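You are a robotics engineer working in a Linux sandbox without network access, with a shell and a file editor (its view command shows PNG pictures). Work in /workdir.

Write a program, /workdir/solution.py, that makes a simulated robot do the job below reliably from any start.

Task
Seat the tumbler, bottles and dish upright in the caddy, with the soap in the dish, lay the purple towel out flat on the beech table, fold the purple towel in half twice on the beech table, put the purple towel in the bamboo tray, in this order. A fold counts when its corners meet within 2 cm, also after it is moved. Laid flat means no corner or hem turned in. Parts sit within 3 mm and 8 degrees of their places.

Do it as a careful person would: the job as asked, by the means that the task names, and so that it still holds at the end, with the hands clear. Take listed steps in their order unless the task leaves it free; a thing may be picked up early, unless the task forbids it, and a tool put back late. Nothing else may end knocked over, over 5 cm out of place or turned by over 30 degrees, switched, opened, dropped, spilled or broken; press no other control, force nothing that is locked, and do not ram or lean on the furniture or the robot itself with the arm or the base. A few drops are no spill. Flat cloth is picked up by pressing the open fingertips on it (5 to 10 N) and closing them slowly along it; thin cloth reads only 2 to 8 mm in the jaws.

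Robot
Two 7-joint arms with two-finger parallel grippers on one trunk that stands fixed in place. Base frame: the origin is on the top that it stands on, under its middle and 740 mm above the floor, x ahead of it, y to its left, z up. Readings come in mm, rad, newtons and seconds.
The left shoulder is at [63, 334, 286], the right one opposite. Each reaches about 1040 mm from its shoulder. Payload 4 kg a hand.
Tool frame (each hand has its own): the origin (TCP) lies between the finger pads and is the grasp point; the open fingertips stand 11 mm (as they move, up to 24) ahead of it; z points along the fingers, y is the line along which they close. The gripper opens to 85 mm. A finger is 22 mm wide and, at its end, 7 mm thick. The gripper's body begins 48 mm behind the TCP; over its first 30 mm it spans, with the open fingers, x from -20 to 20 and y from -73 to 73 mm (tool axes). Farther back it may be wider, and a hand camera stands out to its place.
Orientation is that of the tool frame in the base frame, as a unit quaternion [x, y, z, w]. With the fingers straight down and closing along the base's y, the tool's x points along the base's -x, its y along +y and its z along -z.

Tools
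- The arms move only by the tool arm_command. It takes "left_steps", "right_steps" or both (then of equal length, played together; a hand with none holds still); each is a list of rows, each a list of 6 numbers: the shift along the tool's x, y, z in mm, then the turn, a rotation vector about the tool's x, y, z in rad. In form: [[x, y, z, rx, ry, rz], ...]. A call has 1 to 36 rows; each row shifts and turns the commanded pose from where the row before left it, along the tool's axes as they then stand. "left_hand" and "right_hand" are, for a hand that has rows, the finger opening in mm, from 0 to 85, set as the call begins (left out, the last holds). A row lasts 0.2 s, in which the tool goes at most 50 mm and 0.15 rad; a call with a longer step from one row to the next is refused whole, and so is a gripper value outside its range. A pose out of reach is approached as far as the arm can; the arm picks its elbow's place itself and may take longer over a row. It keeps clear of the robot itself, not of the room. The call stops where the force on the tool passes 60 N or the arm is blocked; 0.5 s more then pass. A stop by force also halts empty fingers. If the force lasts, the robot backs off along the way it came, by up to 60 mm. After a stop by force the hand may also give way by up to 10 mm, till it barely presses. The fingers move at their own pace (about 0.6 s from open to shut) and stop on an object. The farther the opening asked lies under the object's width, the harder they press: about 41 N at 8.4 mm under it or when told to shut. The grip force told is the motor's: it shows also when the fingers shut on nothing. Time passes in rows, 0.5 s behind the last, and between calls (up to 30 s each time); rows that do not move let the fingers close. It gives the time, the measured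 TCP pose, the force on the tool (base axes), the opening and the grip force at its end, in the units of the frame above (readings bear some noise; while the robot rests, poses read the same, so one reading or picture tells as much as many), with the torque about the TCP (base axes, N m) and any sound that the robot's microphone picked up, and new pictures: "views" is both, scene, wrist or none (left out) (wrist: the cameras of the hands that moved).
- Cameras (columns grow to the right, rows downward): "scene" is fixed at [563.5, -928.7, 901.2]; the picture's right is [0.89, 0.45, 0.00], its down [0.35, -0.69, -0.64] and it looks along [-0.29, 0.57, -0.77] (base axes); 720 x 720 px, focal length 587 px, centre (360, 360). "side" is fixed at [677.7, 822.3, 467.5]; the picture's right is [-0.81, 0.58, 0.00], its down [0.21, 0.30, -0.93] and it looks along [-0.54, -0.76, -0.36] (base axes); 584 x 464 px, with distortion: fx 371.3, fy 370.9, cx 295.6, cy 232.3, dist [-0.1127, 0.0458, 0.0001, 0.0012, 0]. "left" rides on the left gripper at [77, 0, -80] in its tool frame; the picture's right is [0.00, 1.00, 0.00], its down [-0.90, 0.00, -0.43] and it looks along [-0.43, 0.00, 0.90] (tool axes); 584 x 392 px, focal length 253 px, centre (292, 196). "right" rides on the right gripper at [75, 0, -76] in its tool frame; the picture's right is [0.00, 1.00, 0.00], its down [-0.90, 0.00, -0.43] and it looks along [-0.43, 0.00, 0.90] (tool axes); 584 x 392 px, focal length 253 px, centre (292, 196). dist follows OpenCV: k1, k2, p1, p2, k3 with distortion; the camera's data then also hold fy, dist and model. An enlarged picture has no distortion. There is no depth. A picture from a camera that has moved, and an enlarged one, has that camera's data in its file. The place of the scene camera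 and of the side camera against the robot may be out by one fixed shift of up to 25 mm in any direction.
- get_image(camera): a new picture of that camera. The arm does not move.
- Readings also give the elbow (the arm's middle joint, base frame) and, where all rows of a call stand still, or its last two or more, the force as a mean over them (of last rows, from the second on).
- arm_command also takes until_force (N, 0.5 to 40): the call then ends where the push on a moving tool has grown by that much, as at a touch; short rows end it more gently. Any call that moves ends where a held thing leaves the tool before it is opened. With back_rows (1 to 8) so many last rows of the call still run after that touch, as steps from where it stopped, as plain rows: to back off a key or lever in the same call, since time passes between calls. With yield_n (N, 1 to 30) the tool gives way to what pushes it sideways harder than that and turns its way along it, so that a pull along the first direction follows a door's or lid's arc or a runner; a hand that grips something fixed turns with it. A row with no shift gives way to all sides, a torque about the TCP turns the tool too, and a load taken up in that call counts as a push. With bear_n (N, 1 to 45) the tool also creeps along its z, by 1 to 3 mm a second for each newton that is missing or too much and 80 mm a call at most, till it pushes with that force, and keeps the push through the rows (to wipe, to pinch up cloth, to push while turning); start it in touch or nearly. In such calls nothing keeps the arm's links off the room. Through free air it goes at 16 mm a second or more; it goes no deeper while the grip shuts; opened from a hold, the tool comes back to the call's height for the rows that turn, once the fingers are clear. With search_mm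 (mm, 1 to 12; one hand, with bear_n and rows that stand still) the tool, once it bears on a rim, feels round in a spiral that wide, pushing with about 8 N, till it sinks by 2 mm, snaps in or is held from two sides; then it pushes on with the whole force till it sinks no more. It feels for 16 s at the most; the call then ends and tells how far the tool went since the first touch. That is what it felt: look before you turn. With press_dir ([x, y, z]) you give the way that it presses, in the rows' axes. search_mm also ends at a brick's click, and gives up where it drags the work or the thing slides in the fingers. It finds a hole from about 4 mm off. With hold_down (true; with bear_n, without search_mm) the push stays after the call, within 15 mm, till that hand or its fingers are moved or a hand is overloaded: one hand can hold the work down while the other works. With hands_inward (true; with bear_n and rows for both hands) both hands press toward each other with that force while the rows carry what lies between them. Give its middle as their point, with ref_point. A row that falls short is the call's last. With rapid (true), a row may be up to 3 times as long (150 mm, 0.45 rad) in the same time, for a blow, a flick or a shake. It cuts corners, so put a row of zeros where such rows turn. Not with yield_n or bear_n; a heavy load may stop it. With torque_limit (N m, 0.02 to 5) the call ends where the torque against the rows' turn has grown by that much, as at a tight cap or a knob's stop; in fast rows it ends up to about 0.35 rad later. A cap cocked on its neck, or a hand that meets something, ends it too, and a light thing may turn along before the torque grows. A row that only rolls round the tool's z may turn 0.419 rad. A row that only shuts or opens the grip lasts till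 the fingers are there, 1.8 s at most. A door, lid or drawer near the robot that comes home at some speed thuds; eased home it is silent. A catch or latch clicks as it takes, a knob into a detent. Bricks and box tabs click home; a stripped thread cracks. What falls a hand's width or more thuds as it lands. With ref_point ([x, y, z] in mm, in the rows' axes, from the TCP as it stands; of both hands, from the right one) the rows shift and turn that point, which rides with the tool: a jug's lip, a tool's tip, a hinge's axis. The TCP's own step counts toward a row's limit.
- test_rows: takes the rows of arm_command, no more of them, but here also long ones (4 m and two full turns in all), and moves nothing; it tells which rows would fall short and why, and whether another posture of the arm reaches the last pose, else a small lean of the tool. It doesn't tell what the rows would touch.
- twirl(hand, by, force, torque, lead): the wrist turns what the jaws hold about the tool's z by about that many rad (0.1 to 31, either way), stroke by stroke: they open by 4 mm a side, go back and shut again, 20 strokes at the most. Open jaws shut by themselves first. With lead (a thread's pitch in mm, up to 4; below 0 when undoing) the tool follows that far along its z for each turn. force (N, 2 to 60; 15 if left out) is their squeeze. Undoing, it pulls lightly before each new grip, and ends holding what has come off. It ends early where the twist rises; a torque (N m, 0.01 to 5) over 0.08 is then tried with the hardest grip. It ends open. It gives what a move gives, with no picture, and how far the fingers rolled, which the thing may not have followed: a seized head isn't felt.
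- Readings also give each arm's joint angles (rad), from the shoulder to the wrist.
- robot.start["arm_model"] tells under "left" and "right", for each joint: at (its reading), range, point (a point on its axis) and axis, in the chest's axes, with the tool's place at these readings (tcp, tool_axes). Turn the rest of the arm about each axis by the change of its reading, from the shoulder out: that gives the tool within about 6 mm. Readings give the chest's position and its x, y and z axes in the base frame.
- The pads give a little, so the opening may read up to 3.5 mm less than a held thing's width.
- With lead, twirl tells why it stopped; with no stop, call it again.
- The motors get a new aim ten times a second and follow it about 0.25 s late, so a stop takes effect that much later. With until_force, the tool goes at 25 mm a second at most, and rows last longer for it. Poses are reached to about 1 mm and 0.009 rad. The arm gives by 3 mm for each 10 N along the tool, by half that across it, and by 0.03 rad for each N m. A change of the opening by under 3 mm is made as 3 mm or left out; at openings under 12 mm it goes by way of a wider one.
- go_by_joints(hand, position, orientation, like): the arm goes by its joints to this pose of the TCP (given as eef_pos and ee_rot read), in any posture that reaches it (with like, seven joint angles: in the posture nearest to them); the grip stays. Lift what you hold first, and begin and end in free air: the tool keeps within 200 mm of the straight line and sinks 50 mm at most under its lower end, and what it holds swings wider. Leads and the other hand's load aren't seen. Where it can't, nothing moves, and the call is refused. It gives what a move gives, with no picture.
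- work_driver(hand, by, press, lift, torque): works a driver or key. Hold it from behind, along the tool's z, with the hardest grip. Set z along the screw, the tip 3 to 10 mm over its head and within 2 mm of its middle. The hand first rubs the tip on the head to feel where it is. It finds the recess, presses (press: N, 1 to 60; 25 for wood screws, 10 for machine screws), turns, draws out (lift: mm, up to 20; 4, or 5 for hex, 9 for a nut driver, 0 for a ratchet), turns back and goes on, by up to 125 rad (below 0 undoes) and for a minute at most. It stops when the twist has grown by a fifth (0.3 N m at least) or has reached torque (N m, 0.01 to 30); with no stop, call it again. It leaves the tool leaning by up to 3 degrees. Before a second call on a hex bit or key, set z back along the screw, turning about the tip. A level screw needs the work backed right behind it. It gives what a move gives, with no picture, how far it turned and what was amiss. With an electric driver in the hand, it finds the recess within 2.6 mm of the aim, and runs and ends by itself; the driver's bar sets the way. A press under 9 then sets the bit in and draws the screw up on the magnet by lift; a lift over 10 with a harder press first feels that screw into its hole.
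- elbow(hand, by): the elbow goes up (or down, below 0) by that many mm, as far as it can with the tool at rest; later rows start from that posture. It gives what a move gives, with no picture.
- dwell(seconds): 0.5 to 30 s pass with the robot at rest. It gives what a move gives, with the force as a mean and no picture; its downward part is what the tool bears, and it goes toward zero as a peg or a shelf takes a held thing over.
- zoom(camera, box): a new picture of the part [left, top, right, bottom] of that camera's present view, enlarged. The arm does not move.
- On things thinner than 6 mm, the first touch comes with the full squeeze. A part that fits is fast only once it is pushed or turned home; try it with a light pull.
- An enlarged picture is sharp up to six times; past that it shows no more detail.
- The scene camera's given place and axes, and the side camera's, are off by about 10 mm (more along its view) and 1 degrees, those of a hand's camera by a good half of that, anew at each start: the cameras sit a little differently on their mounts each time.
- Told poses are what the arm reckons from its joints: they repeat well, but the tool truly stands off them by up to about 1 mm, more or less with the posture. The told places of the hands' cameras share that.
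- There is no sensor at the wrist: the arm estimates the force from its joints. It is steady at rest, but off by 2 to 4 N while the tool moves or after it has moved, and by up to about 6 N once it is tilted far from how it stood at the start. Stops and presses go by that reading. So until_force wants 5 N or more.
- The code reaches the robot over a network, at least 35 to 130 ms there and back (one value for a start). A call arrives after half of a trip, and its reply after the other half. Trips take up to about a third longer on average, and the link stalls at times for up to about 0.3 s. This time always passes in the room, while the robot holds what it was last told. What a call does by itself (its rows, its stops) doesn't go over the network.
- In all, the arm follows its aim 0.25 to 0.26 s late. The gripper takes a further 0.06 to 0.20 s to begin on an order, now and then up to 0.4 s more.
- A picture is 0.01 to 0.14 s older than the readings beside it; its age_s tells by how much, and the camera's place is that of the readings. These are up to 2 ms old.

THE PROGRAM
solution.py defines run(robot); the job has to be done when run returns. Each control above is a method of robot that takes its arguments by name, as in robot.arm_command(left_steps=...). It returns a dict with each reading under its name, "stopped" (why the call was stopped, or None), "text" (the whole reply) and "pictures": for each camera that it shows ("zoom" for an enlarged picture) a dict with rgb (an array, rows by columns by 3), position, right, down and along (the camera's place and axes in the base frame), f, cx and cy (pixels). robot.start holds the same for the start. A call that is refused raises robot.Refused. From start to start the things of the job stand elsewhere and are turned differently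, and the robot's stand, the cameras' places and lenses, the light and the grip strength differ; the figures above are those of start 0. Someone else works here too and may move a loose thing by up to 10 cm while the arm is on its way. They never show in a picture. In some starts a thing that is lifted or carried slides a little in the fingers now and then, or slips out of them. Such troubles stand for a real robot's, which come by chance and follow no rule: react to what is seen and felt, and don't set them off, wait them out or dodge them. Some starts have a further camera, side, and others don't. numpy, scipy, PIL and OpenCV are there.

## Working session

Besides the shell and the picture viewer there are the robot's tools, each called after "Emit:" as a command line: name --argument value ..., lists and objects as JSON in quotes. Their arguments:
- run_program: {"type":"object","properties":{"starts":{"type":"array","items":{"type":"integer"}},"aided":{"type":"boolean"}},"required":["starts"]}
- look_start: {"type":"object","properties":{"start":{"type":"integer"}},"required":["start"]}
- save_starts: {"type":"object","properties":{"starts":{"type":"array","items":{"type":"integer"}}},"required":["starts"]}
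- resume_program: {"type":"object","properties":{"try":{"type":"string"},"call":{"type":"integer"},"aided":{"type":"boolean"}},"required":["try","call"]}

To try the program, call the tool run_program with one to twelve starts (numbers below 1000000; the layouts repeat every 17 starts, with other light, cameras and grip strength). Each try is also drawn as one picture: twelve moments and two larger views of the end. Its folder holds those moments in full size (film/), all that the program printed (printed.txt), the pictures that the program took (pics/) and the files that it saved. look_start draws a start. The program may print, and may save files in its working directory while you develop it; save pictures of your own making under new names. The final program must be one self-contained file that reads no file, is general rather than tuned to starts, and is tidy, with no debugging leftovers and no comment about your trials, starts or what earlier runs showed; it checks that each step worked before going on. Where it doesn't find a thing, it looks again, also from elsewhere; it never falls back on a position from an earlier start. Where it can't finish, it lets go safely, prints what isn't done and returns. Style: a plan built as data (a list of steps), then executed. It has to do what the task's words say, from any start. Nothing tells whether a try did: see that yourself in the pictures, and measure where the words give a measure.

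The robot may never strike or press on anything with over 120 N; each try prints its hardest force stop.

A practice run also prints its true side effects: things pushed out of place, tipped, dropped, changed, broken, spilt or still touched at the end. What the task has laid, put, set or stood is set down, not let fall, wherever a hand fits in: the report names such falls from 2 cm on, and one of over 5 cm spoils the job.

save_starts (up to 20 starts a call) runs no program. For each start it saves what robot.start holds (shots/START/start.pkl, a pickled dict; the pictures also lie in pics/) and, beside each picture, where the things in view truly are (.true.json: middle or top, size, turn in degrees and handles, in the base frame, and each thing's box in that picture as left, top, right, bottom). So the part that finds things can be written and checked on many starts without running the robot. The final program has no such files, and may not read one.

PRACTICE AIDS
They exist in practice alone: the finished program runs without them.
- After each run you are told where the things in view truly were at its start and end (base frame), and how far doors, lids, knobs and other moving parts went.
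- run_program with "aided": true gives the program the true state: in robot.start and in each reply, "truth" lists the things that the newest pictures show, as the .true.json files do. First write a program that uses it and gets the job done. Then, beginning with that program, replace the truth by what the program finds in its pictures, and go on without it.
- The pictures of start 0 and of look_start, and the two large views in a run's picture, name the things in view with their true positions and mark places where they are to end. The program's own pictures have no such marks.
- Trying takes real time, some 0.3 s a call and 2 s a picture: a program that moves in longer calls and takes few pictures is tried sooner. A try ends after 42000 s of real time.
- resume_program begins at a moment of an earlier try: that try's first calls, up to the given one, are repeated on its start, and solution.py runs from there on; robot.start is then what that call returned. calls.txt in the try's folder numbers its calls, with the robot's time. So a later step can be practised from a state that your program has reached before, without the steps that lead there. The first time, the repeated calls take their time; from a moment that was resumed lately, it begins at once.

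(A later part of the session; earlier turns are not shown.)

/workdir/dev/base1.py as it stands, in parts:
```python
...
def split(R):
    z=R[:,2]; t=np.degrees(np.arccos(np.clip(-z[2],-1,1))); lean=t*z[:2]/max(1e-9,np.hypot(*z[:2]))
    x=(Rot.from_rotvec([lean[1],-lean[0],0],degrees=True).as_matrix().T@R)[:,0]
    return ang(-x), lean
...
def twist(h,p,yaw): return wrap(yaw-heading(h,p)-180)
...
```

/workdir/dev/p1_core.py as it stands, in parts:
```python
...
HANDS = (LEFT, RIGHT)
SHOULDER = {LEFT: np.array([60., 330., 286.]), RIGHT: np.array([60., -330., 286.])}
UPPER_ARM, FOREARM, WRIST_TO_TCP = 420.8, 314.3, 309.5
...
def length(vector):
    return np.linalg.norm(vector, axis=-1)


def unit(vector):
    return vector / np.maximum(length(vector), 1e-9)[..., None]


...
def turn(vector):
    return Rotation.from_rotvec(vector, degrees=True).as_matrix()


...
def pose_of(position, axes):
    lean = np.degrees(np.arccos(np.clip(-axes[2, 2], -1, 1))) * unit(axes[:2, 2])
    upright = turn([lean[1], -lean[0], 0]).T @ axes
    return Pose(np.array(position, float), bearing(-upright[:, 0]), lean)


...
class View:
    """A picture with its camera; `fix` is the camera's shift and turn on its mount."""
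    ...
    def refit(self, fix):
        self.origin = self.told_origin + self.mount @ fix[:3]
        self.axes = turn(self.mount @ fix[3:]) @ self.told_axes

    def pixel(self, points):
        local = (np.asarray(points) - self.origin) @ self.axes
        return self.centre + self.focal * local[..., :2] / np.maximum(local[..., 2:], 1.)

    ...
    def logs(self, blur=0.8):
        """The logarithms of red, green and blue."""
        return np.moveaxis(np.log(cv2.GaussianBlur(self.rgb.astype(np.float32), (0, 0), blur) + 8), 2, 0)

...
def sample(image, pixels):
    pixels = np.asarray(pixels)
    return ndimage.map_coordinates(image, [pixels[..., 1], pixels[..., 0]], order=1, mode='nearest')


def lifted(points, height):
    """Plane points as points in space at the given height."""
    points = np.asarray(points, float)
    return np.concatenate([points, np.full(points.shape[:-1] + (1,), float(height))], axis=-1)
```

View /tmp/m2.png

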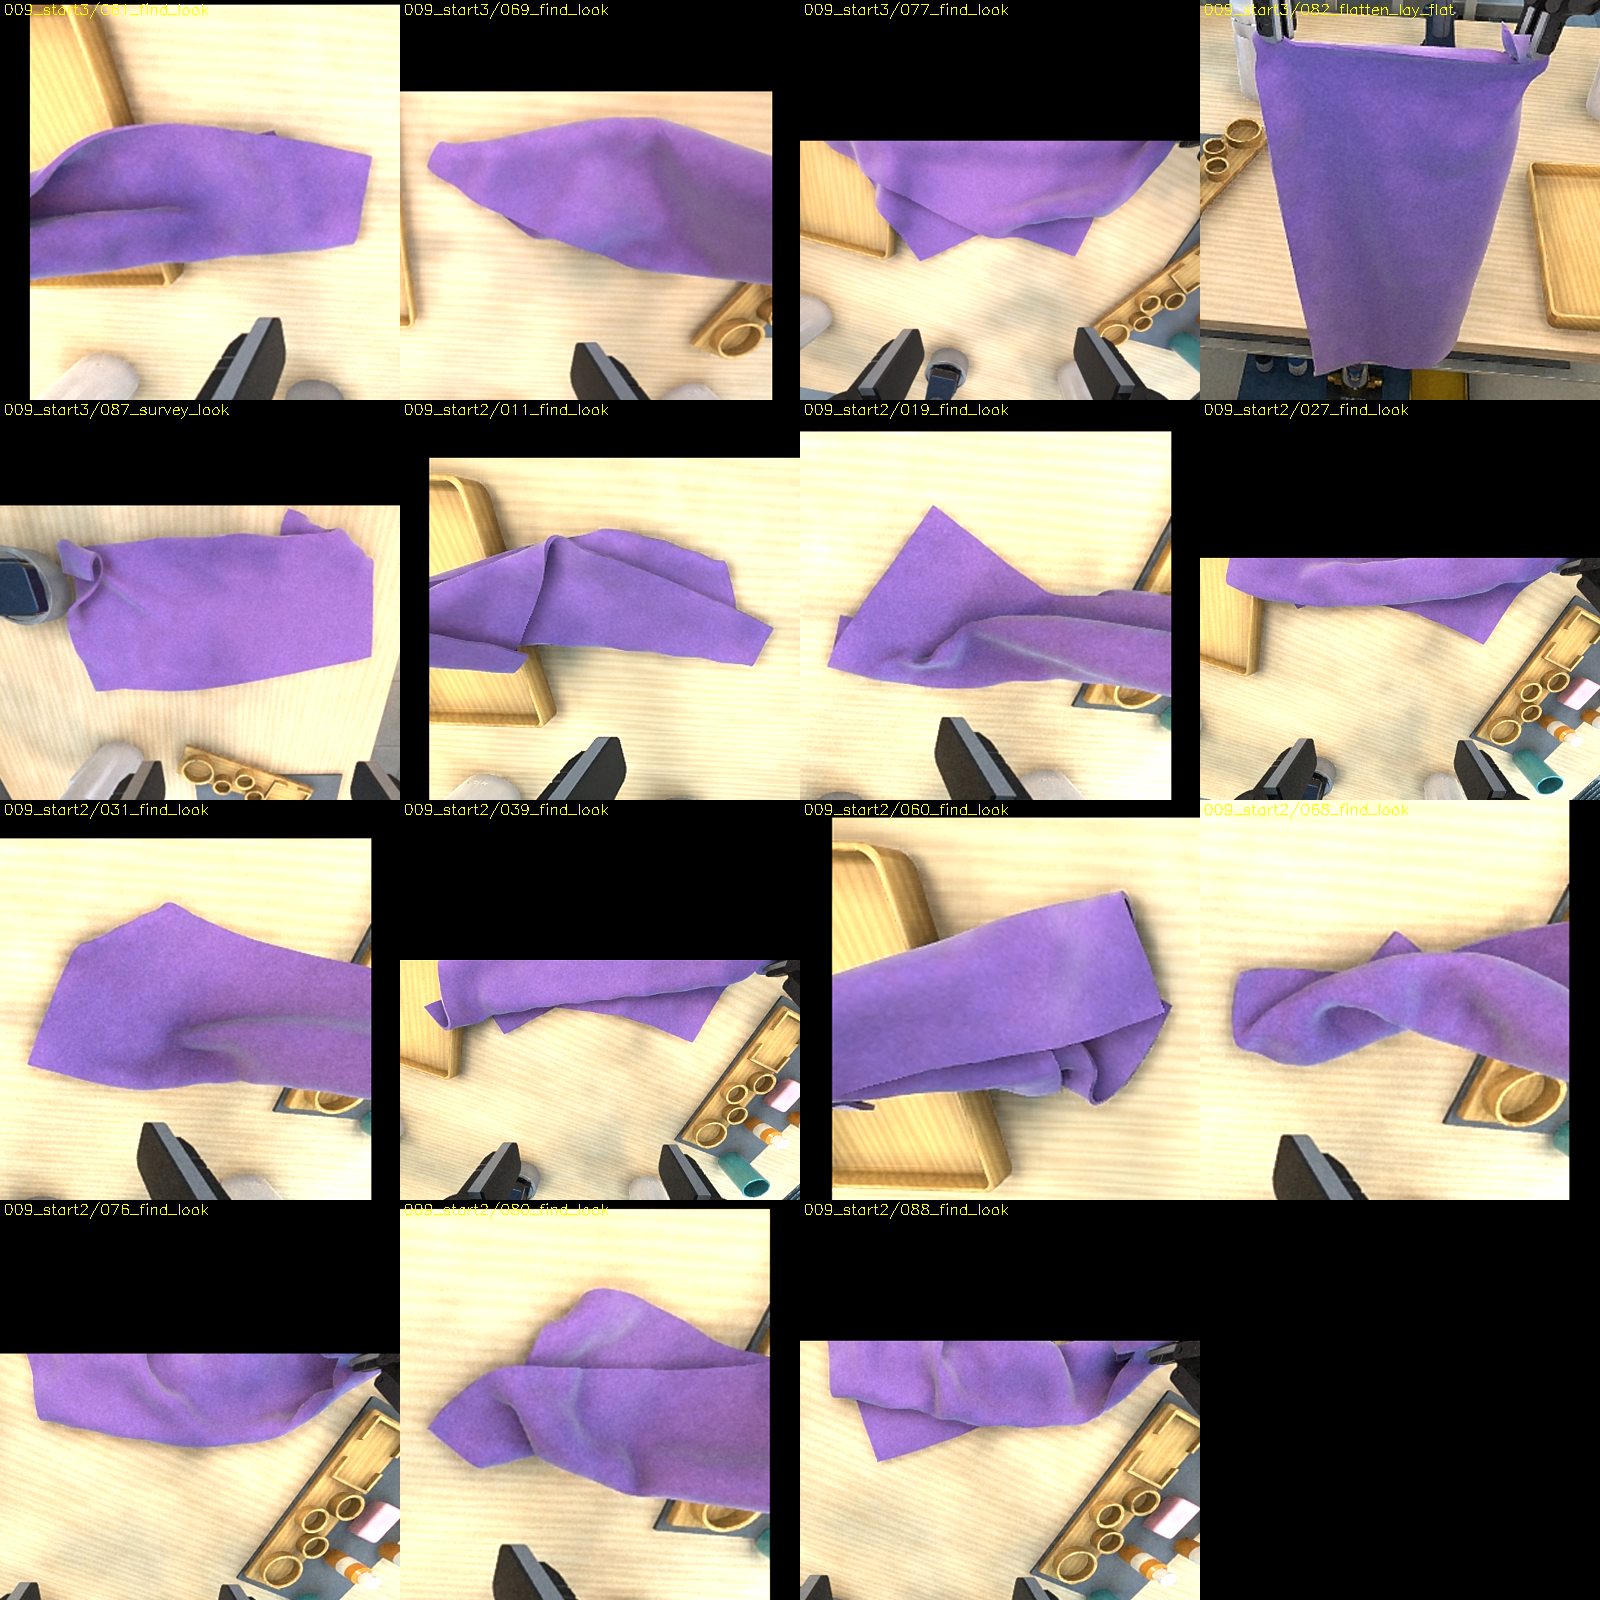

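```bash
cd /workdir
python - <<'E'
import pickle,numpy as np
np.set_printoptions(precision=2,suppress=True,linewidth=200)
s=pickle.load(open('/workdir/shots/0/start.pkl','rb'))
for h in('left','right'):
    m=s['arm_model'][h]; print(h,{k:v for k,v in m.items() if k!='joints'})
    for j in m.get('joints',[]): print(j)
for k in range(0,17,3):
    s=pickle.load(open(f'/workdir/shots/{k}/start.pkl','rb')); print(k,s['left_eef_pos'],s['right_eef_pos'],s['left_joint angles'],s['right_joint angles'],s['chest position'])
E
python - <<'E'
import cv2,numpy as np
a=cv2.imread('/workdir/shots/0/pics/000_scene.png')
b=cv2.imread('/workdir/runs/007_start0/d_diag.png'); c=cv2.imread('/workdir/runs/009_start3/082_flatten_lay_flat.png'); d=cv2.imread('/workdir/shots/0/pics/000_side.png')
r=lambda im:cv2.resize(im,(600,600),interpolation=cv2.INTER_CUBIC)
cv2.imwrite('/tmp/m1.png',np.vstack([np.hstack([r(a[0:260,460:720]),r(b),r(c)]),np.hstack([r(a[20:300,180:460]),r(d),r(a[300:560,0:260])])]))
E
```

```text
left {'at': [0.58294, 0.77597, -0.19024, 0.7271, 0.13369, 1.64602, 2.43351], 'range': [[-3.05433, 3.05433], [-2.19911, 2.19911], [-3.05433, 3.05433], [0.03491, 2.53073], [-3.05433, 3.05433], [-2.04204, 2.04204], [-3.05433, 3.05433]], 'point': [[60.0, 330.0, -128.3], [63.0, 334.5, 0.0], [189.5, 258.7, 150.2], [308.4, 172.8, 301.2], [461.9, 32.7, 317.9], [541.9, -36.2, 325.9], [541.9, -36.4, 158.4]], 'axis': [[0.0, 0.0, -1.0], [0.5505, 0.8348, 0.0], [0.5848, -0.3856, 0.7137], [0.6533, 0.7455, -0.1325], [0.7566, -0.6495, 0.076], [0.6514, 0.7588, 0.0003], [0.0009, -0.0003, -1.0]], 'slides': [False, False, False, False, False, False, False], 'tcp': [542.1, -36.5, 16.4], 'tool_axes': [[-1.0, 0.0013, -0.0009], [0.0013, 1.0, -0.0003], [0.0009, -0.0003, -1.0]]}
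right {'at': [-0.7374, 0.46862, 0.79831, 1.36258, -0.33196, 1.44635, -1.61949], 'range': [[-3.05433, 3.05433], [-2.19911, 2.19911], [-3.05433, 3.05433], [0.03491, 2.53073], [-3.05433, 3.05433], [-2.04204, 2.04204], [-3.05433, 3.05433]], 'point': [[60.0, -330.0, -128.3], [56.4, -334.0, 0.0], [122.4, -402.6, 187.7], [198.8, -465.9, 373.4], [215.0, -671.9, 345.5], [220.4, -776.9, 332.3], [220.5, -776.9, 164.9]], 'axis': [[0.0, 0.0, 1.0], [0.6723, 0.7402, 0.0], [-0.3344, 0.3037, -0.8922], [0.9422, 0.087, -0.3235], [-0.049, 0.9911, 0.124], [0.9988, 0.0494, -0.0001], [0.0001, 0.0002, 1.0]], 'slides': [False, False, False, False, False, False, False], 'tcp': [220.5, -777.0, 22.8], 'tool_axes': [[-1.0, -0.0008, 0.0001], [-0.0008, 1.0, -0.0002], [-0.0001, -0.0002, -1.0]]}
0 [542.1, -36.6, 302.0] [220.5, -776.9, 308.6] [0.583, 0.777, -0.19, 0.728, 0.134, 1.646, 2.433] [-0.737, 0.469, 0.798, 1.363, -0.332, 1.447, -1.62] [-0.1, -0.0, 285.8]
3 [459.8, -9.4, 359.0] [169.8, -662.2, 310.8] [0.38, 0.607, -0.703, 0.972, 0.38, 1.674, 2.194] [-0.824, 0.11, 0.487, 1.742, -0.054, 1.302, -1.819] [0.0, 0.1, 285.7]
6 [459.9, -8.4, 359.2] [375.2, -453.1, 336.3] [0.377, 0.606, -0.705, 0.974, 0.38, 1.672, 2.194] [0.009, 0.066, 0.417, 1.702, -0.028, 1.381, -2.728] [0.2, -0.1, 285.8]
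9 [372.6, -54.1, 343.8] [182.8, -658.2, 336.8] [0.915, 0.443, 0.052, 1.168, -0.023, 1.531, 2.274] [-0.792, 0.094, 0.473, 1.672, -0.044, 1.386, -1.869] [-0.0, -0.1, 285.8]
12 [453.5, -74.1, 358.3] [221.6, -766.7, 305.5] [0.824, 0.642, 0.068, 0.784, -0.042, 1.716, 2.368] [-1.121, 0.382, 0.148, 1.386, -0.056, 1.379, -1.873] [0.0, 0.1, 285.6]
15 [453.3, -76.9, 318.4] [212.5, -780.1, 299.9] [1.03, 0.663, 0.529, 0.929, 2.826, -1.618, -0.614] [-0.827, 0.45, 0.667, 1.381, -0.276, 1.405, -1.651] [0.0, -0.1, 285.7]
```

View /tmp/m1.png

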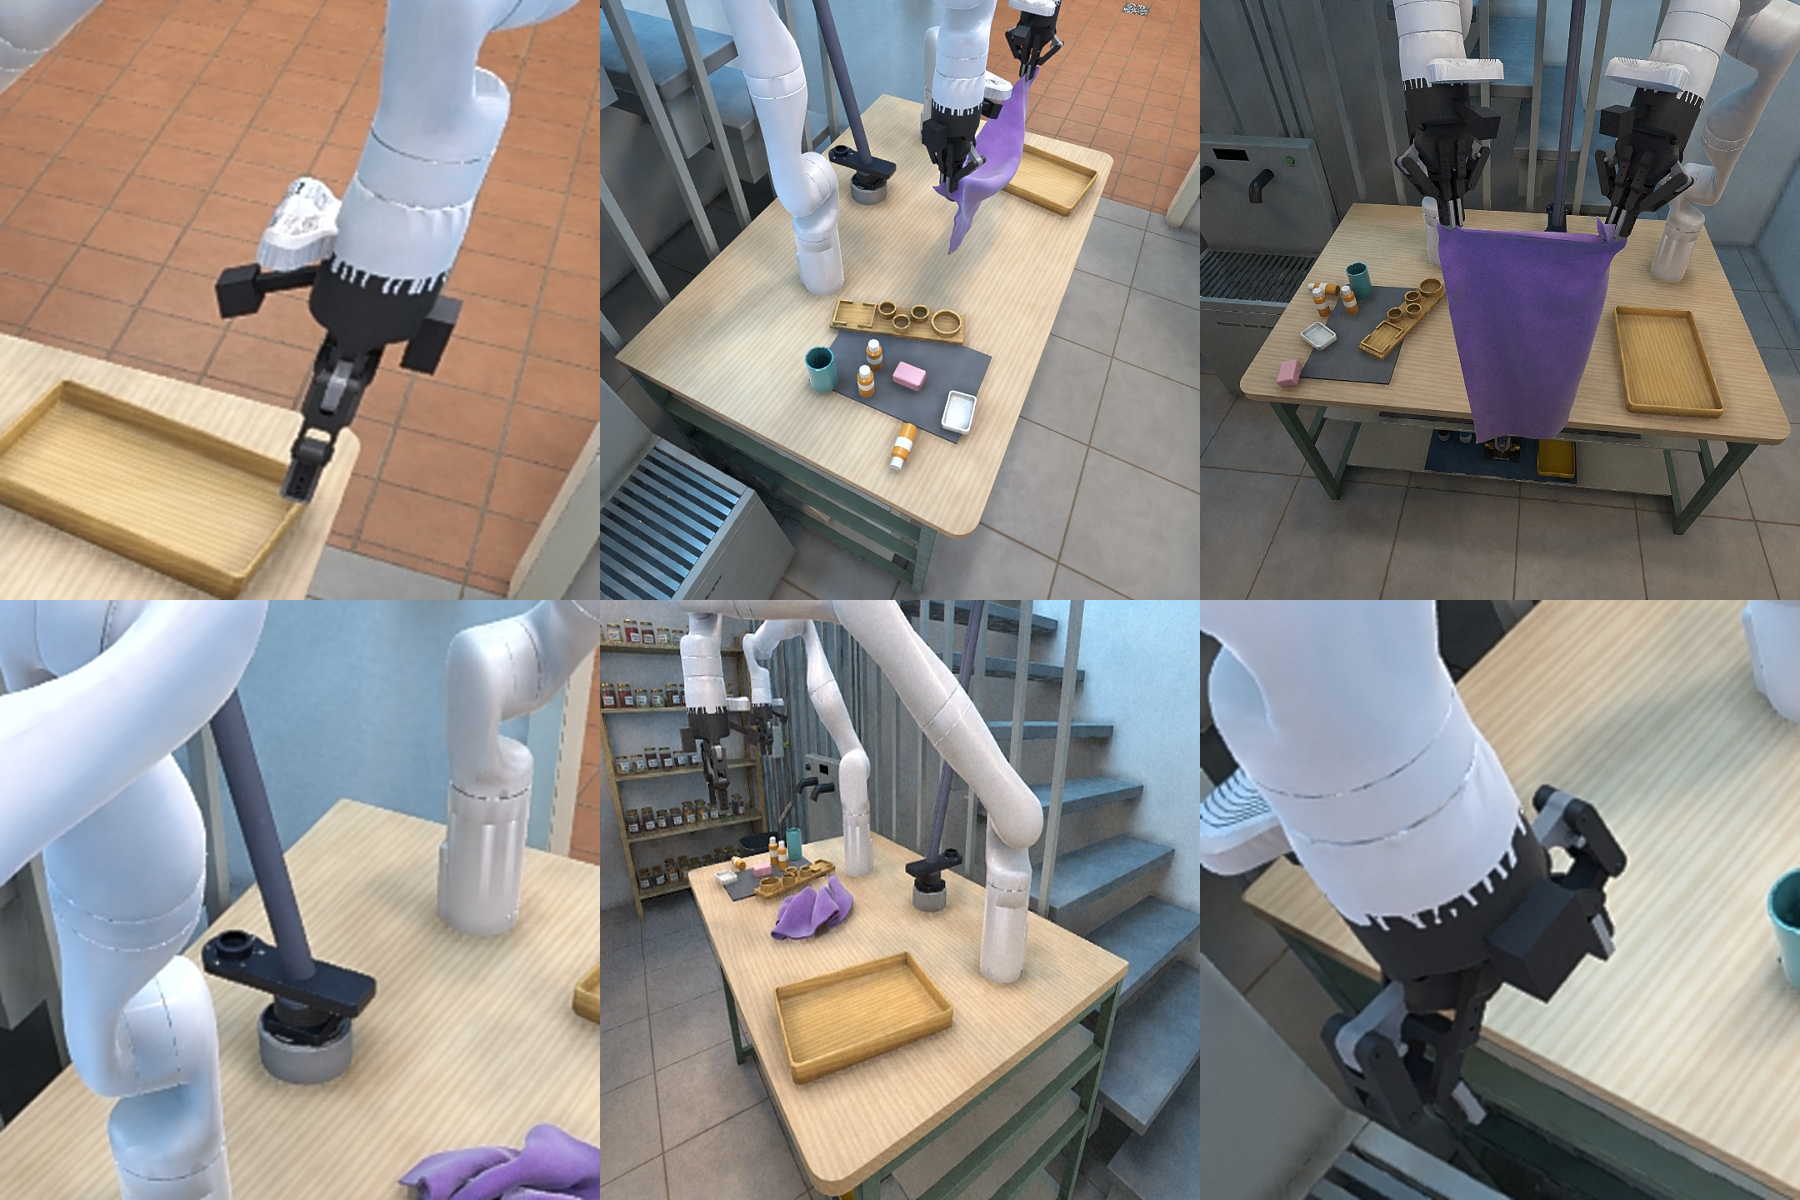

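```bash
cd /workdir && cat > /tmp/h.py <<'E'
import pickle,sys,numpy as np,cv2,glob,itertools
exec(open('/workdir/dev/p1_core.py').read())
def boxl(lo,hi):
    c=np.array(list(itertools.product(*zip(lo,hi))),float)
    return [(c[i],c[j]) for i in range(8) for j in range(i) if (c[i]!=c[j]).sum()==1]
def show(v,rgb,centre,S,lines):
    px=v.pixel(np.array(centre,float)); M=np.array([[S,0,250-S*px[0]],[0,S,250-S*px[1]]])
    im=cv2.warpAffine(rgb[:,:,::-1],M,(500,500),flags=cv2.INTER_CUBIC)
    im=np.clip((im/255.)**0.7*255,0,255).astype(np.uint8)
    for a,b in lines: cv2.line(im,*[tuple((v.pixel(q)*S+M[:,2]).astype(int)) for q in (a,b)],(0,255,0),1)
    return im
out=[];out2=[]
mast=boxl((-75,-22,95),(65,22,115))+boxl((-40,-40,0),(40,40,40))+[(np.array([0,0,0.]),np.array([0,0,400.]))]
hand=boxl((-62,-20,-125),(-38,20,-70))+boxl((62,-16,-105),(95,16,-72))+boxl((-20,-73,-78),(20,73,-48))+boxl((40,-45,-170),(85,45,-140))
for k in (0,3,6,9):
    s=pickle.load(open(f'shots/{k}/start.pkl','rb')); p=s['pictures']
    v=View(p['scene'],np.eye(3),np.zeros(6)); out.append(show(v,p['scene']['rgb'],(0,0,90),4,mast))
    h='left' if k==0 else 'right'
    for h in ('left','right'):
        P=np.array(s[h+'_eef_pos']); R=Rotation.from_quat(s[h+'_ee_rot']).as_matrix()
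        q=v.pixel(P-R[:,2]*90)
        if (q>40).all() and (q<680).all(): out2.append(show(v,p['scene']['rgb'],P-R[:,2]*90,2.2,[(P+R@a,P+R@b) for a,b in hand]))
print(len(out2))
out2=(out2+[out2[0]*0]*4)[:4]
cv2.imwrite('/tmp/m1.png',np.vstack([np.hstack(out),np.hstack(out2)]))
E
python /tmp/h.py
```

```text
8
```

View /tmp/m1.png

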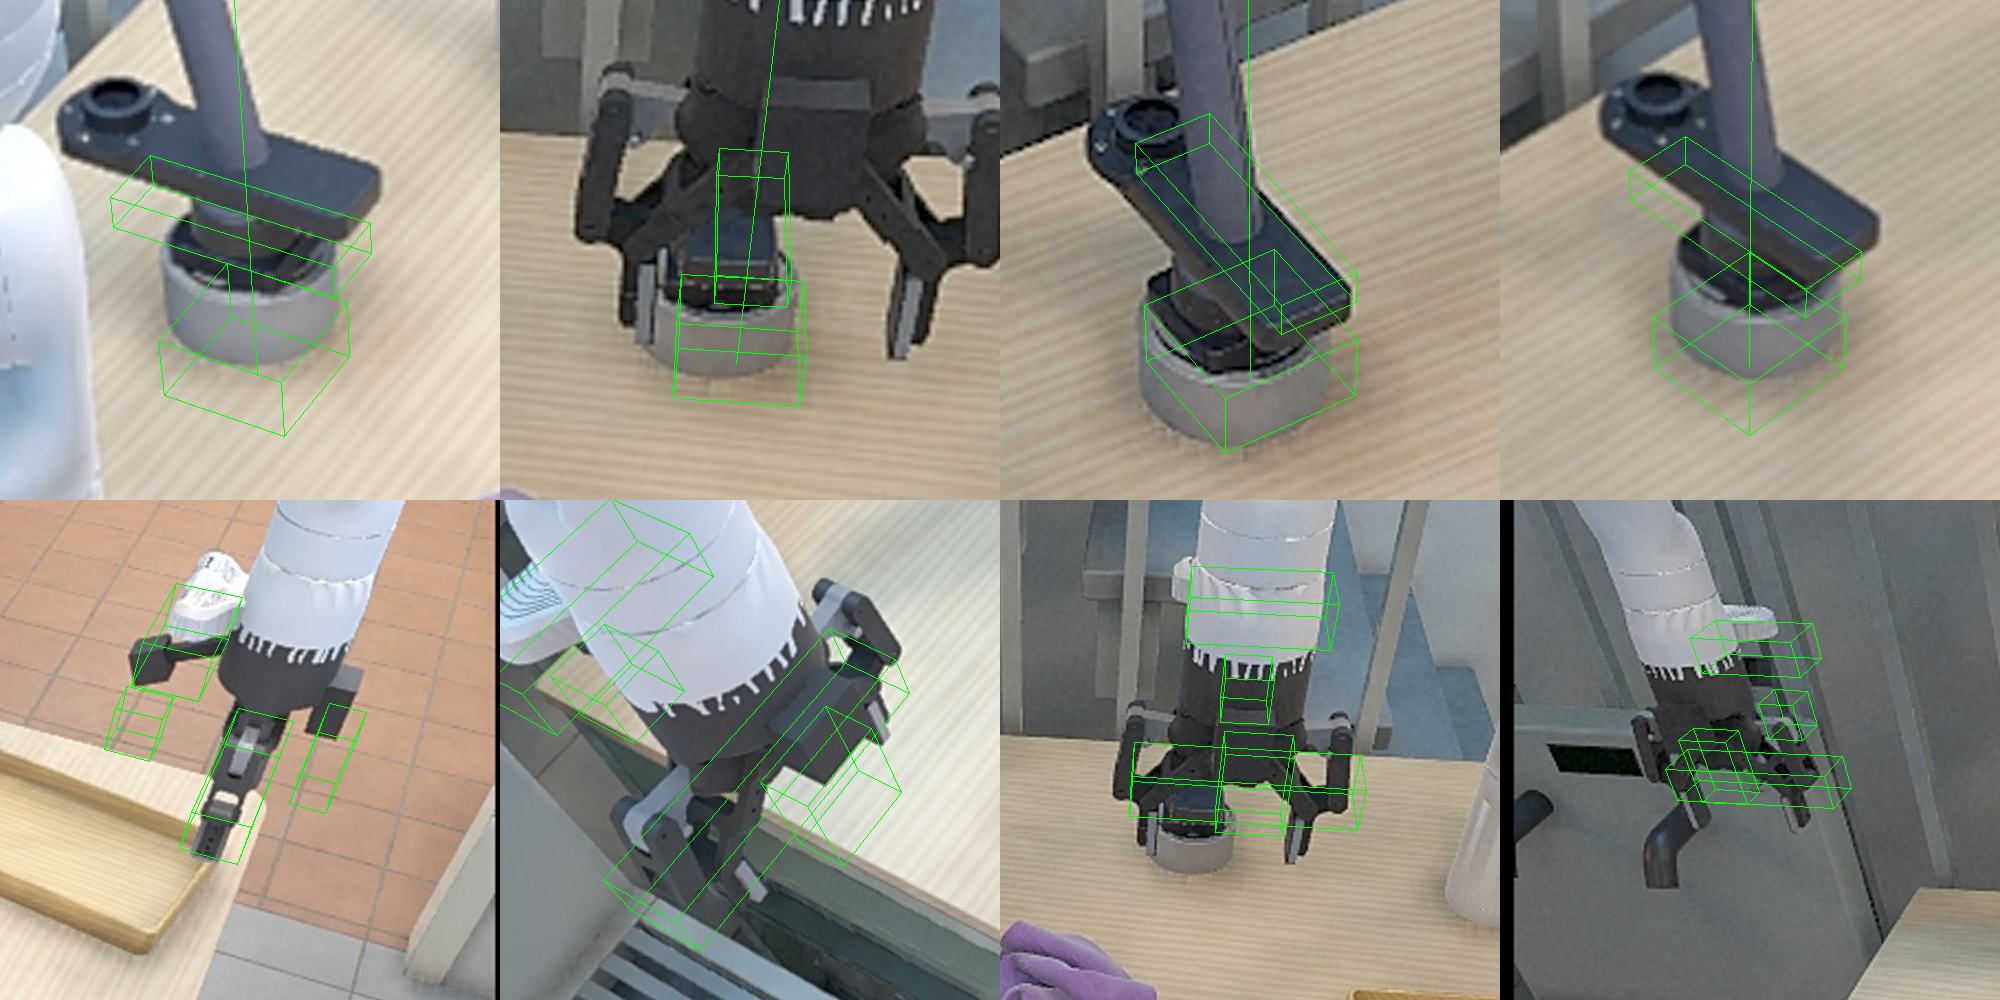

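```bash
cd /workdir && cat > /tmp/h.py <<'E'
import pickle,sys,numpy as np,cv2,glob,itertools
exec(open('/workdir/dev/p1_core.py').read())
np.set_printoptions(precision=2,suppress=True,linewidth=200)
def planar(hand,P,R):
    wrist = P - WRIST_TO_TCP * R[:,2] - SHOULDER[hand]
    radius, span = length(wrist[:2]), length(wrist)
    slope = np.arctan2(radius, wrist[2]) - np.arccos(np.clip((UPPER_ARM ** 2 + span ** 2 - FOREARM ** 2) / (2 * UPPER_ARM * span),-1,1))
    return SHOULDER[hand]+UPPER_ARM * np.r_[np.sin(slope) * unit(wrist[:2]), np.cos(slope)]
for f in sorted(glob.glob('runs/009_start[23]/*.pkl'))[::2]:
    s=pickle.load(open(f,'rb'))['last']; o=[]
    for h in HANDS:
        P=np.array(s[h+'_eef_pos']); R=Rotation.from_quat(s[h+'_ee_rot']).as_matrix()
        o+= [P.round(),np.array(s[h+'_joint angles'])[[2,4,6]],round(length(planar(h,P,R)-s[h+'_elbow']))]
    print(f[9:19],*o)
E
python /tmp/h.py
```

```text
start2/002 [379. 242. 331.] [ 0.03 -0.    0.78] 5 [321. -70. 339.] [-0.24  0.04  0.74] 19
start2/011 [392. 201. 194.] [-0.22  0.07  1.13] 25 [ 391. -121.  279.] [ 0.71 -0.17 -0.37] 52
start2/027 [345. -79. 299.] [ 0.13 -0.06 -1.23] 9 [ 550. -258.   94.] [ 0.39 -0.33  2.02] 59
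start2/039 [344. -80. 300.] [ 0.26 -0.12 -1.18] 23 [ 548. -259.   95.] [ 0.48 -0.39  2.07] 76
start2/047 [381. 241. 330.] [-2.01  0.81 -0.26] 342 [320. -70. 340.] [ 0.52 -0.07  0.88] 21
start2/051 [380. 242. 331.] [-1.98  0.78 -0.22] 328 [320. -70. 340.] [ 0.49 -0.06  0.86] 20
start2/060 [391. 202. 198.] [-1.59  0.86  0.27] 287 [ 391. -120.  280.] [ 0.9  -0.24 -0.3 ] 73
start2/076 [343. -80. 299.] [-0.85  0.44 -1.61] 114 [ 549. -259.   94.] [ 0.53 -0.43  2.1 ] 84
start2/088 [346. -80. 300.] [-1.23  0.7  -1.81] 179 [ 550. -259.   94.] [ 0.64 -0.52  2.18] 105
start3/002 [380. 264. 331.] [-0.28  0.01  0.83] 11 [321. -70. 339.] [-0.46  0.08  0.7 ] 32
start3/011 [389. 201. 196.] [-0.09  0.03  1.17] 13 [ 391. -120.  280.] [ 0.32 -0.08 -0.48] 20
start3/027 [346. -36. 300.] [-0.05  0.02 -1.24] 10 [ 550. -214.   95.] [ 0.11 -0.1   1.74] 12
start3/037 [390.  65. 281.] [ 0.11 -0.03 -0.64] 4 [ 388. -265.  269.] [ 0.26 -0.02  1.4 ] 5
start3/046 [346. -35. 299.] [-0.04  0.01 -1.23] 10 [ 549. -213.   94.] [ 0.19 -0.17  1.8 ] 26
start3/054 [379. 263. 330.] [ 0.04 -0.    0.85] 5 [320. -70. 339.] [ 0.12 -0.02  0.81] 1
start3/069 [390.  66. 279.] [-0.02  0.01 -0.68] 7 [ 391. -264.  269.] [ 0.25 -0.02  1.4 ] 5
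start3/082 [608.  38. 521.] [-0.45  0.26  0.21] 41 [ 606. -176.  521.] [ 0.48 -0.29  0.66] 31
```

```bash
cd /workdir && ls runs/004_start0 && python - <<'E'
import pickle,numpy as np,cv2
exec(open('/workdir/dev/p1_core.py').read())
np.set_printoptions(precision=1,suppress=True,linewidth=200)
ims=[]
for n in ['r0','r1','r2','r3','l0','l1','l2','l3']:
    p=pickle.load(open(f'runs/004_start3/{n}.pkl','rb')); h='right' if n[0]=='r' else 'left'
    if n=='r0': print(p.keys(), p['last'].keys() if 'last' in p else '')
    s=p['last']; print(n,pose_of(s[h+'_eef_pos'],Rotation.from_quat(s[h+'_ee_rot']).as_matrix()),p['f'],p['rgb'].shape)
    ims.append(p['rgb'][:,:,::-1])
cv2.imwrite('/tmp/m1.png',cv2.resize(np.vstack([np.hstack(ims[:4]),np.hstack(ims[4:])]),None,fx=.8,fy=.8,interpolation=cv2.INTER_AREA))
print(cv2.__version__,hasattr(cv2,'SIFT_create'))
E
```

```text
calls.txt
film
film.png
l0.pkl
l1.pkl
l2.pkl
l3.pkl
pics
printed.txt
r0.pkl
r1.pkl
r2.pkl
r3.pkl
solution.py
dict_keys(['position', 'right', 'down', 'along', 'f', 'cx', 'cy', 'age_s', 'rgb', 'truth', 'last']) dict_keys(['stopped', 'text', 'time', 'left_eef_pos', 'left_ee_rot', 'left_contact_force', 'left_torque', 'left_opening', 'left_grip_force', 'left_joint angles', 'left_elbow', 'right_eef_pos', 'right_ee_rot', 'right_contact_force', 'right_torque', 'right_opening', 'right_grip_force', 'right_joint angles', 'right_elbow', 'chest position', 'chest axes', 'truth', 'arm_model', "left joints allow a turn about the tool's z of", "right joints allow a turn about the tool's z of", 'taken'])
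r0 Pose(position=array([ 340.2, -519.8,  329.7]), yaw=np.float64(-3.483617628057793e-20), lean=array([-0.1, -0.1])) 252.9 (392, 584, 3)
r1 Pose(position=array([ 349.5, -561. ,  339.3]), yaw=np.float64(90.16208130496295), lean=array([-0. ,  0.2])) 252.9 (392, 584, 3)
r2 Pose(position=array([ 430.9, -499.2,  270.2]), yaw=np.float64(179.88540847917102), lean=array([-0.1, -0.1])) 252.9 (392, 584, 3)
r3 Pose(position=array([ 419.6, -600.8,  220.4]), yaw=np.float64(119.94759924809247), lean=array([-9.5, 17.4])) 252.9 (392, 584, 3)
l0 Pose(position=array([329.3,  80.7, 329.8]), yaw=np.float64(0.11459152082900122), lean=array([ 0.1, -0.1])) 252.9 (392, 584, 3)
l1 Pose(position=array([380.4,  59.5, 329.8]), yaw=np.float64(89.83791869503706), lean=array([-0.4,  0.2])) 252.9 (392, 584, 3)
l2 Pose(position=array([430.1, 119.9, 270.3]), yaw=np.float64(-179.77081718752441), lean=array([ 0.5, -0.1])) 252.9 (392, 584, 3)
l3 Pose(position=array([449.9,  19.9, 219.9]), yaw=np.float64(109.5200604790803), lean=array([-6.9, 19. ])) 252.9 (392, 584, 3)
4.12.0 True
```

View /tmp/m1.png

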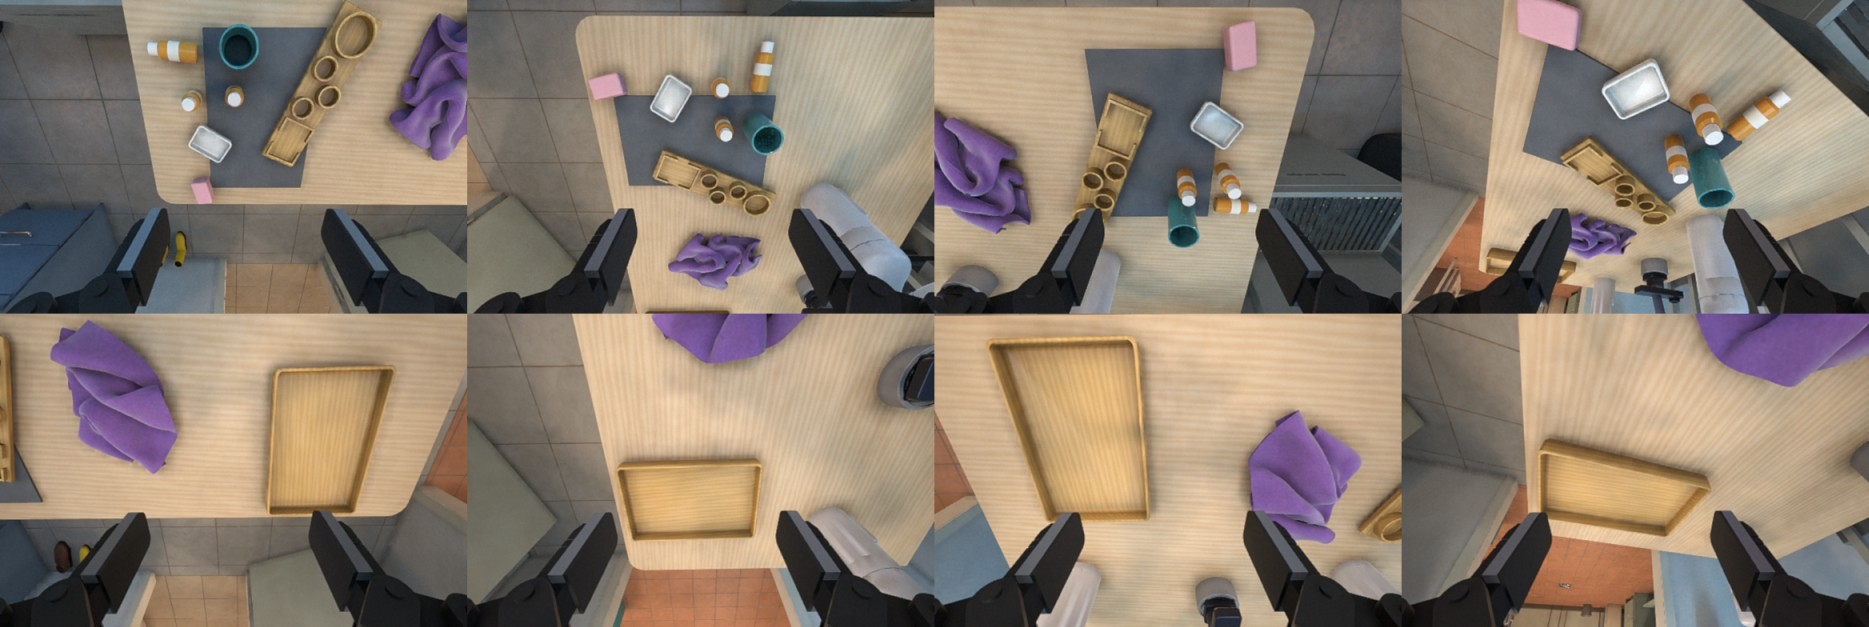

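```bash
cd /workdir && cat > /tmp/cal.py <<'E'
import pickle,numpy as np,cv2,time,sys,itertools
exec(open('/workdir/dev/p1_core.py').read())
np.set_printoptions(precision=2,suppress=True,linewidth=200)
def load(k,hand):
    vs=[]
    for i in range(4):
        p=pickle.load(open(f'runs/004_start{k}/{hand[0]}{i}.pkl','rb')); s=p['last']
        vs.append(View(p,Rotation.from_quat(s[hand+'_ee_rot']).as_matrix(),np.zeros(6))); vs[-1].truth=p['truth']
    return vs
def camera_fix(views, middle, height=0.):
    grid=lifted(np.stack(np.meshgrid(np.arange(130,590,2.),middle+np.arange(-260,260,2.)),-1),height)
    greys=[v.logs(0.6).mean(axis=0) for v in views]
    pairs=list(itertools.combinations(range(len(views)),2))
    clear=[]
    for v in views:
        px=v.pixel(grid); r,g,b=(sample(c,px) for c in v.logs(1.))
        wood=(r-b>0.1)&(r+b-2*g<0.12)&(g>np.percentile(g,90)-0.5)
        clear.append(ndimage.binary_erosion(v.clear(px)&wood&(length(grid-v.origin)<520),iterations=4))
    scale=np.array([4,4,4,.4,.4,.4])
    def mismatch(fix,blur):
        plans=[]
        for v,g in zip(views,greys):
            v.refit(fix*scale); px=v.pixel(grid).astype(np.float32)
            im=cv2.remap(g,px,None,cv2.INTER_CUBIC,borderMode=cv2.BORDER_REPLICATE)
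            plans.append(cv2.GaussianBlur(im,(0,0),blur)-cv2.GaussianBlur(im,(0,0),2.5*blur))
        return np.concatenate([(plans[i]-plans[j])[::2,::2][(clear[i]&clear[j])[::2,::2]]*200 for i,j in pairs]+[fix])
    fix=np.zeros(6)
    for blur in (4,2.5,1.5,.8):
        r=least_squares(lambda f:mismatch(f-100,blur),fix+100,loss='cauchy',diff_step=1e-3,max_nfev=12); fix=r.x-100
        print('  ',blur,fix*scale,np.median(np.abs(r.fun)).round(3),len(r.fun))
    for v in views: v.refit(fix*scale)
    return fix*scale
if __name__=='__main__':
  for k in (3,5):
    for hand,mid in (('left',50),('right',-500)):
        t=time.time(); vs=load(k,hand); print(k,hand); camera_fix(vs,mid); print(time.time()-t)
E
python /tmp/cal.py
```

```text
3 left
   4 [ 2.68  0.83 -4.   -0.16 -0.4   0.04] 1.49 41545
   2.5 [-2.29  3.   -5.12  0.01  0.21  0.2 ] 0.95 41545
   1.5 [-3.32  3.45 -0.57 -0.04  0.13  0.28] 0.72 41545
   0.8 [-3.37  3.54 -0.47 -0.03  0.13  0.28] 0.698 41545
4.811275005340576
3 right
   4 [12.85 -6.4  -0.83 -0.12 -0.54  0.4 ] 1.856 14456
   2.5 [10.1  -4.96 -0.36  0.06 -0.31  0.36] 1.202 14456
   1.5 [ 4.97 -3.8   2.2   0.21  0.15  0.35] 0.811 14456
   0.8 [ 4.98 -3.81  2.21  0.21  0.16  0.35] 0.767 14456
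5.93794584274292
5 left
   4 [  3.11  -0.6  -14.78  -0.13  -0.32  -0.23] 1.458 41041
   2.5 [  0.46   2.16 -14.9    0.14  -0.03  -0.12] 0.891 41041
   1.5 [ -0.39   4.97 -12.15   0.46  -0.05  -0.1 ] 0.648 41041
   0.8 [ -0.37   5.15 -11.87   0.48  -0.08  -0.09] 0.586 41041
4.899156093597412
5 right
   4 [ 6.98  2.19 -6.09  0.35 -0.19 -0.14] 1.995 17742
   2.5 [ 5.73  3.22 -6.49  0.44 -0.06  0.07] 1.258 17742
   1.5 [ 4.95  4.64 -2.7   0.6  -0.14  0.35] 0.807 17742
   0.8 [ 4.99  4.72 -2.63  0.63 -0.15  0.36] 0.741 17742
4.657621622085571
```

```bash
cd /workdir && cat > /tmp/cal2.py <<'E'
import sys,io,contextlib
exec(open('/tmp/cal.py').read().split("if __name__")[0])
tiles=[]
for k in range(0,12,2):
    vs=load(k,'left')
    with contextlib.redirect_stdout(io.StringIO()): f=camera_fix(vs,50)
    t=[x for x in vs[0].truth if 'tray' in x['name']][0]; print(k,'left',f,t['top'],t['yaw'])
    c=np.array(t['top']); R=turn([0,0,t['yaw']])
    row=[]
    for v in vs[:4]:
      for sx,sy in ((1,1),(-1,-1)):
        o=c+R@np.array([sx*90,sy*140,0.]); g=np.stack(np.meshgrid(np.arange(-25,25,.25),np.arange(-25,25,.25)),-1)
        P=o+lifted(g,0)@R.T; P[...,2]=35
        im=cv2.remap(v.rgb[:,:,::-1],v.pixel(P).astype(np.float32),None,cv2.INTER_CUBIC)
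        for d in (10,4):
            cv2.line(im,(100+sx*d*4,0),(100+sx*d*4,199),(0,255,0),1); cv2.line(im,(0,100+sy*d*4),(199,100+sy*d*4),(0,255,0),1)
        row.append(im)
    tiles.append(np.hstack(row))
cv2.imwrite('/tmp/m1.png',np.vstack(tiles))
E
python /tmp/cal2.py
```

```text
0 left [  1.66   3.88 -18.37   0.13   0.13   0.34] [390.0, 270.0, 6.0] 80.0
2 left [ 0.36  2.29 -7.16  0.89  0.05 -0.33] [380.0, 256.0, 6.0] 88.0
4 left [  2.52   2.46 -10.34   0.23   0.34  -0.16] [400.0, 165.0, 6.0] 92.0
6 left [-5.14  5.7  -1.57  0.32  0.11 -0.67] [388.0, 266.0, 6.0] 96.0
8 left [  8.18   9.5  -11.14   0.68  -0.22   0.54] [407.0, 202.0, 6.0] 88.0
10 left [  0.93   4.17 -11.22   1.11  -0.47   0.29] [385.0, 258.0, 6.0] 89.0
```

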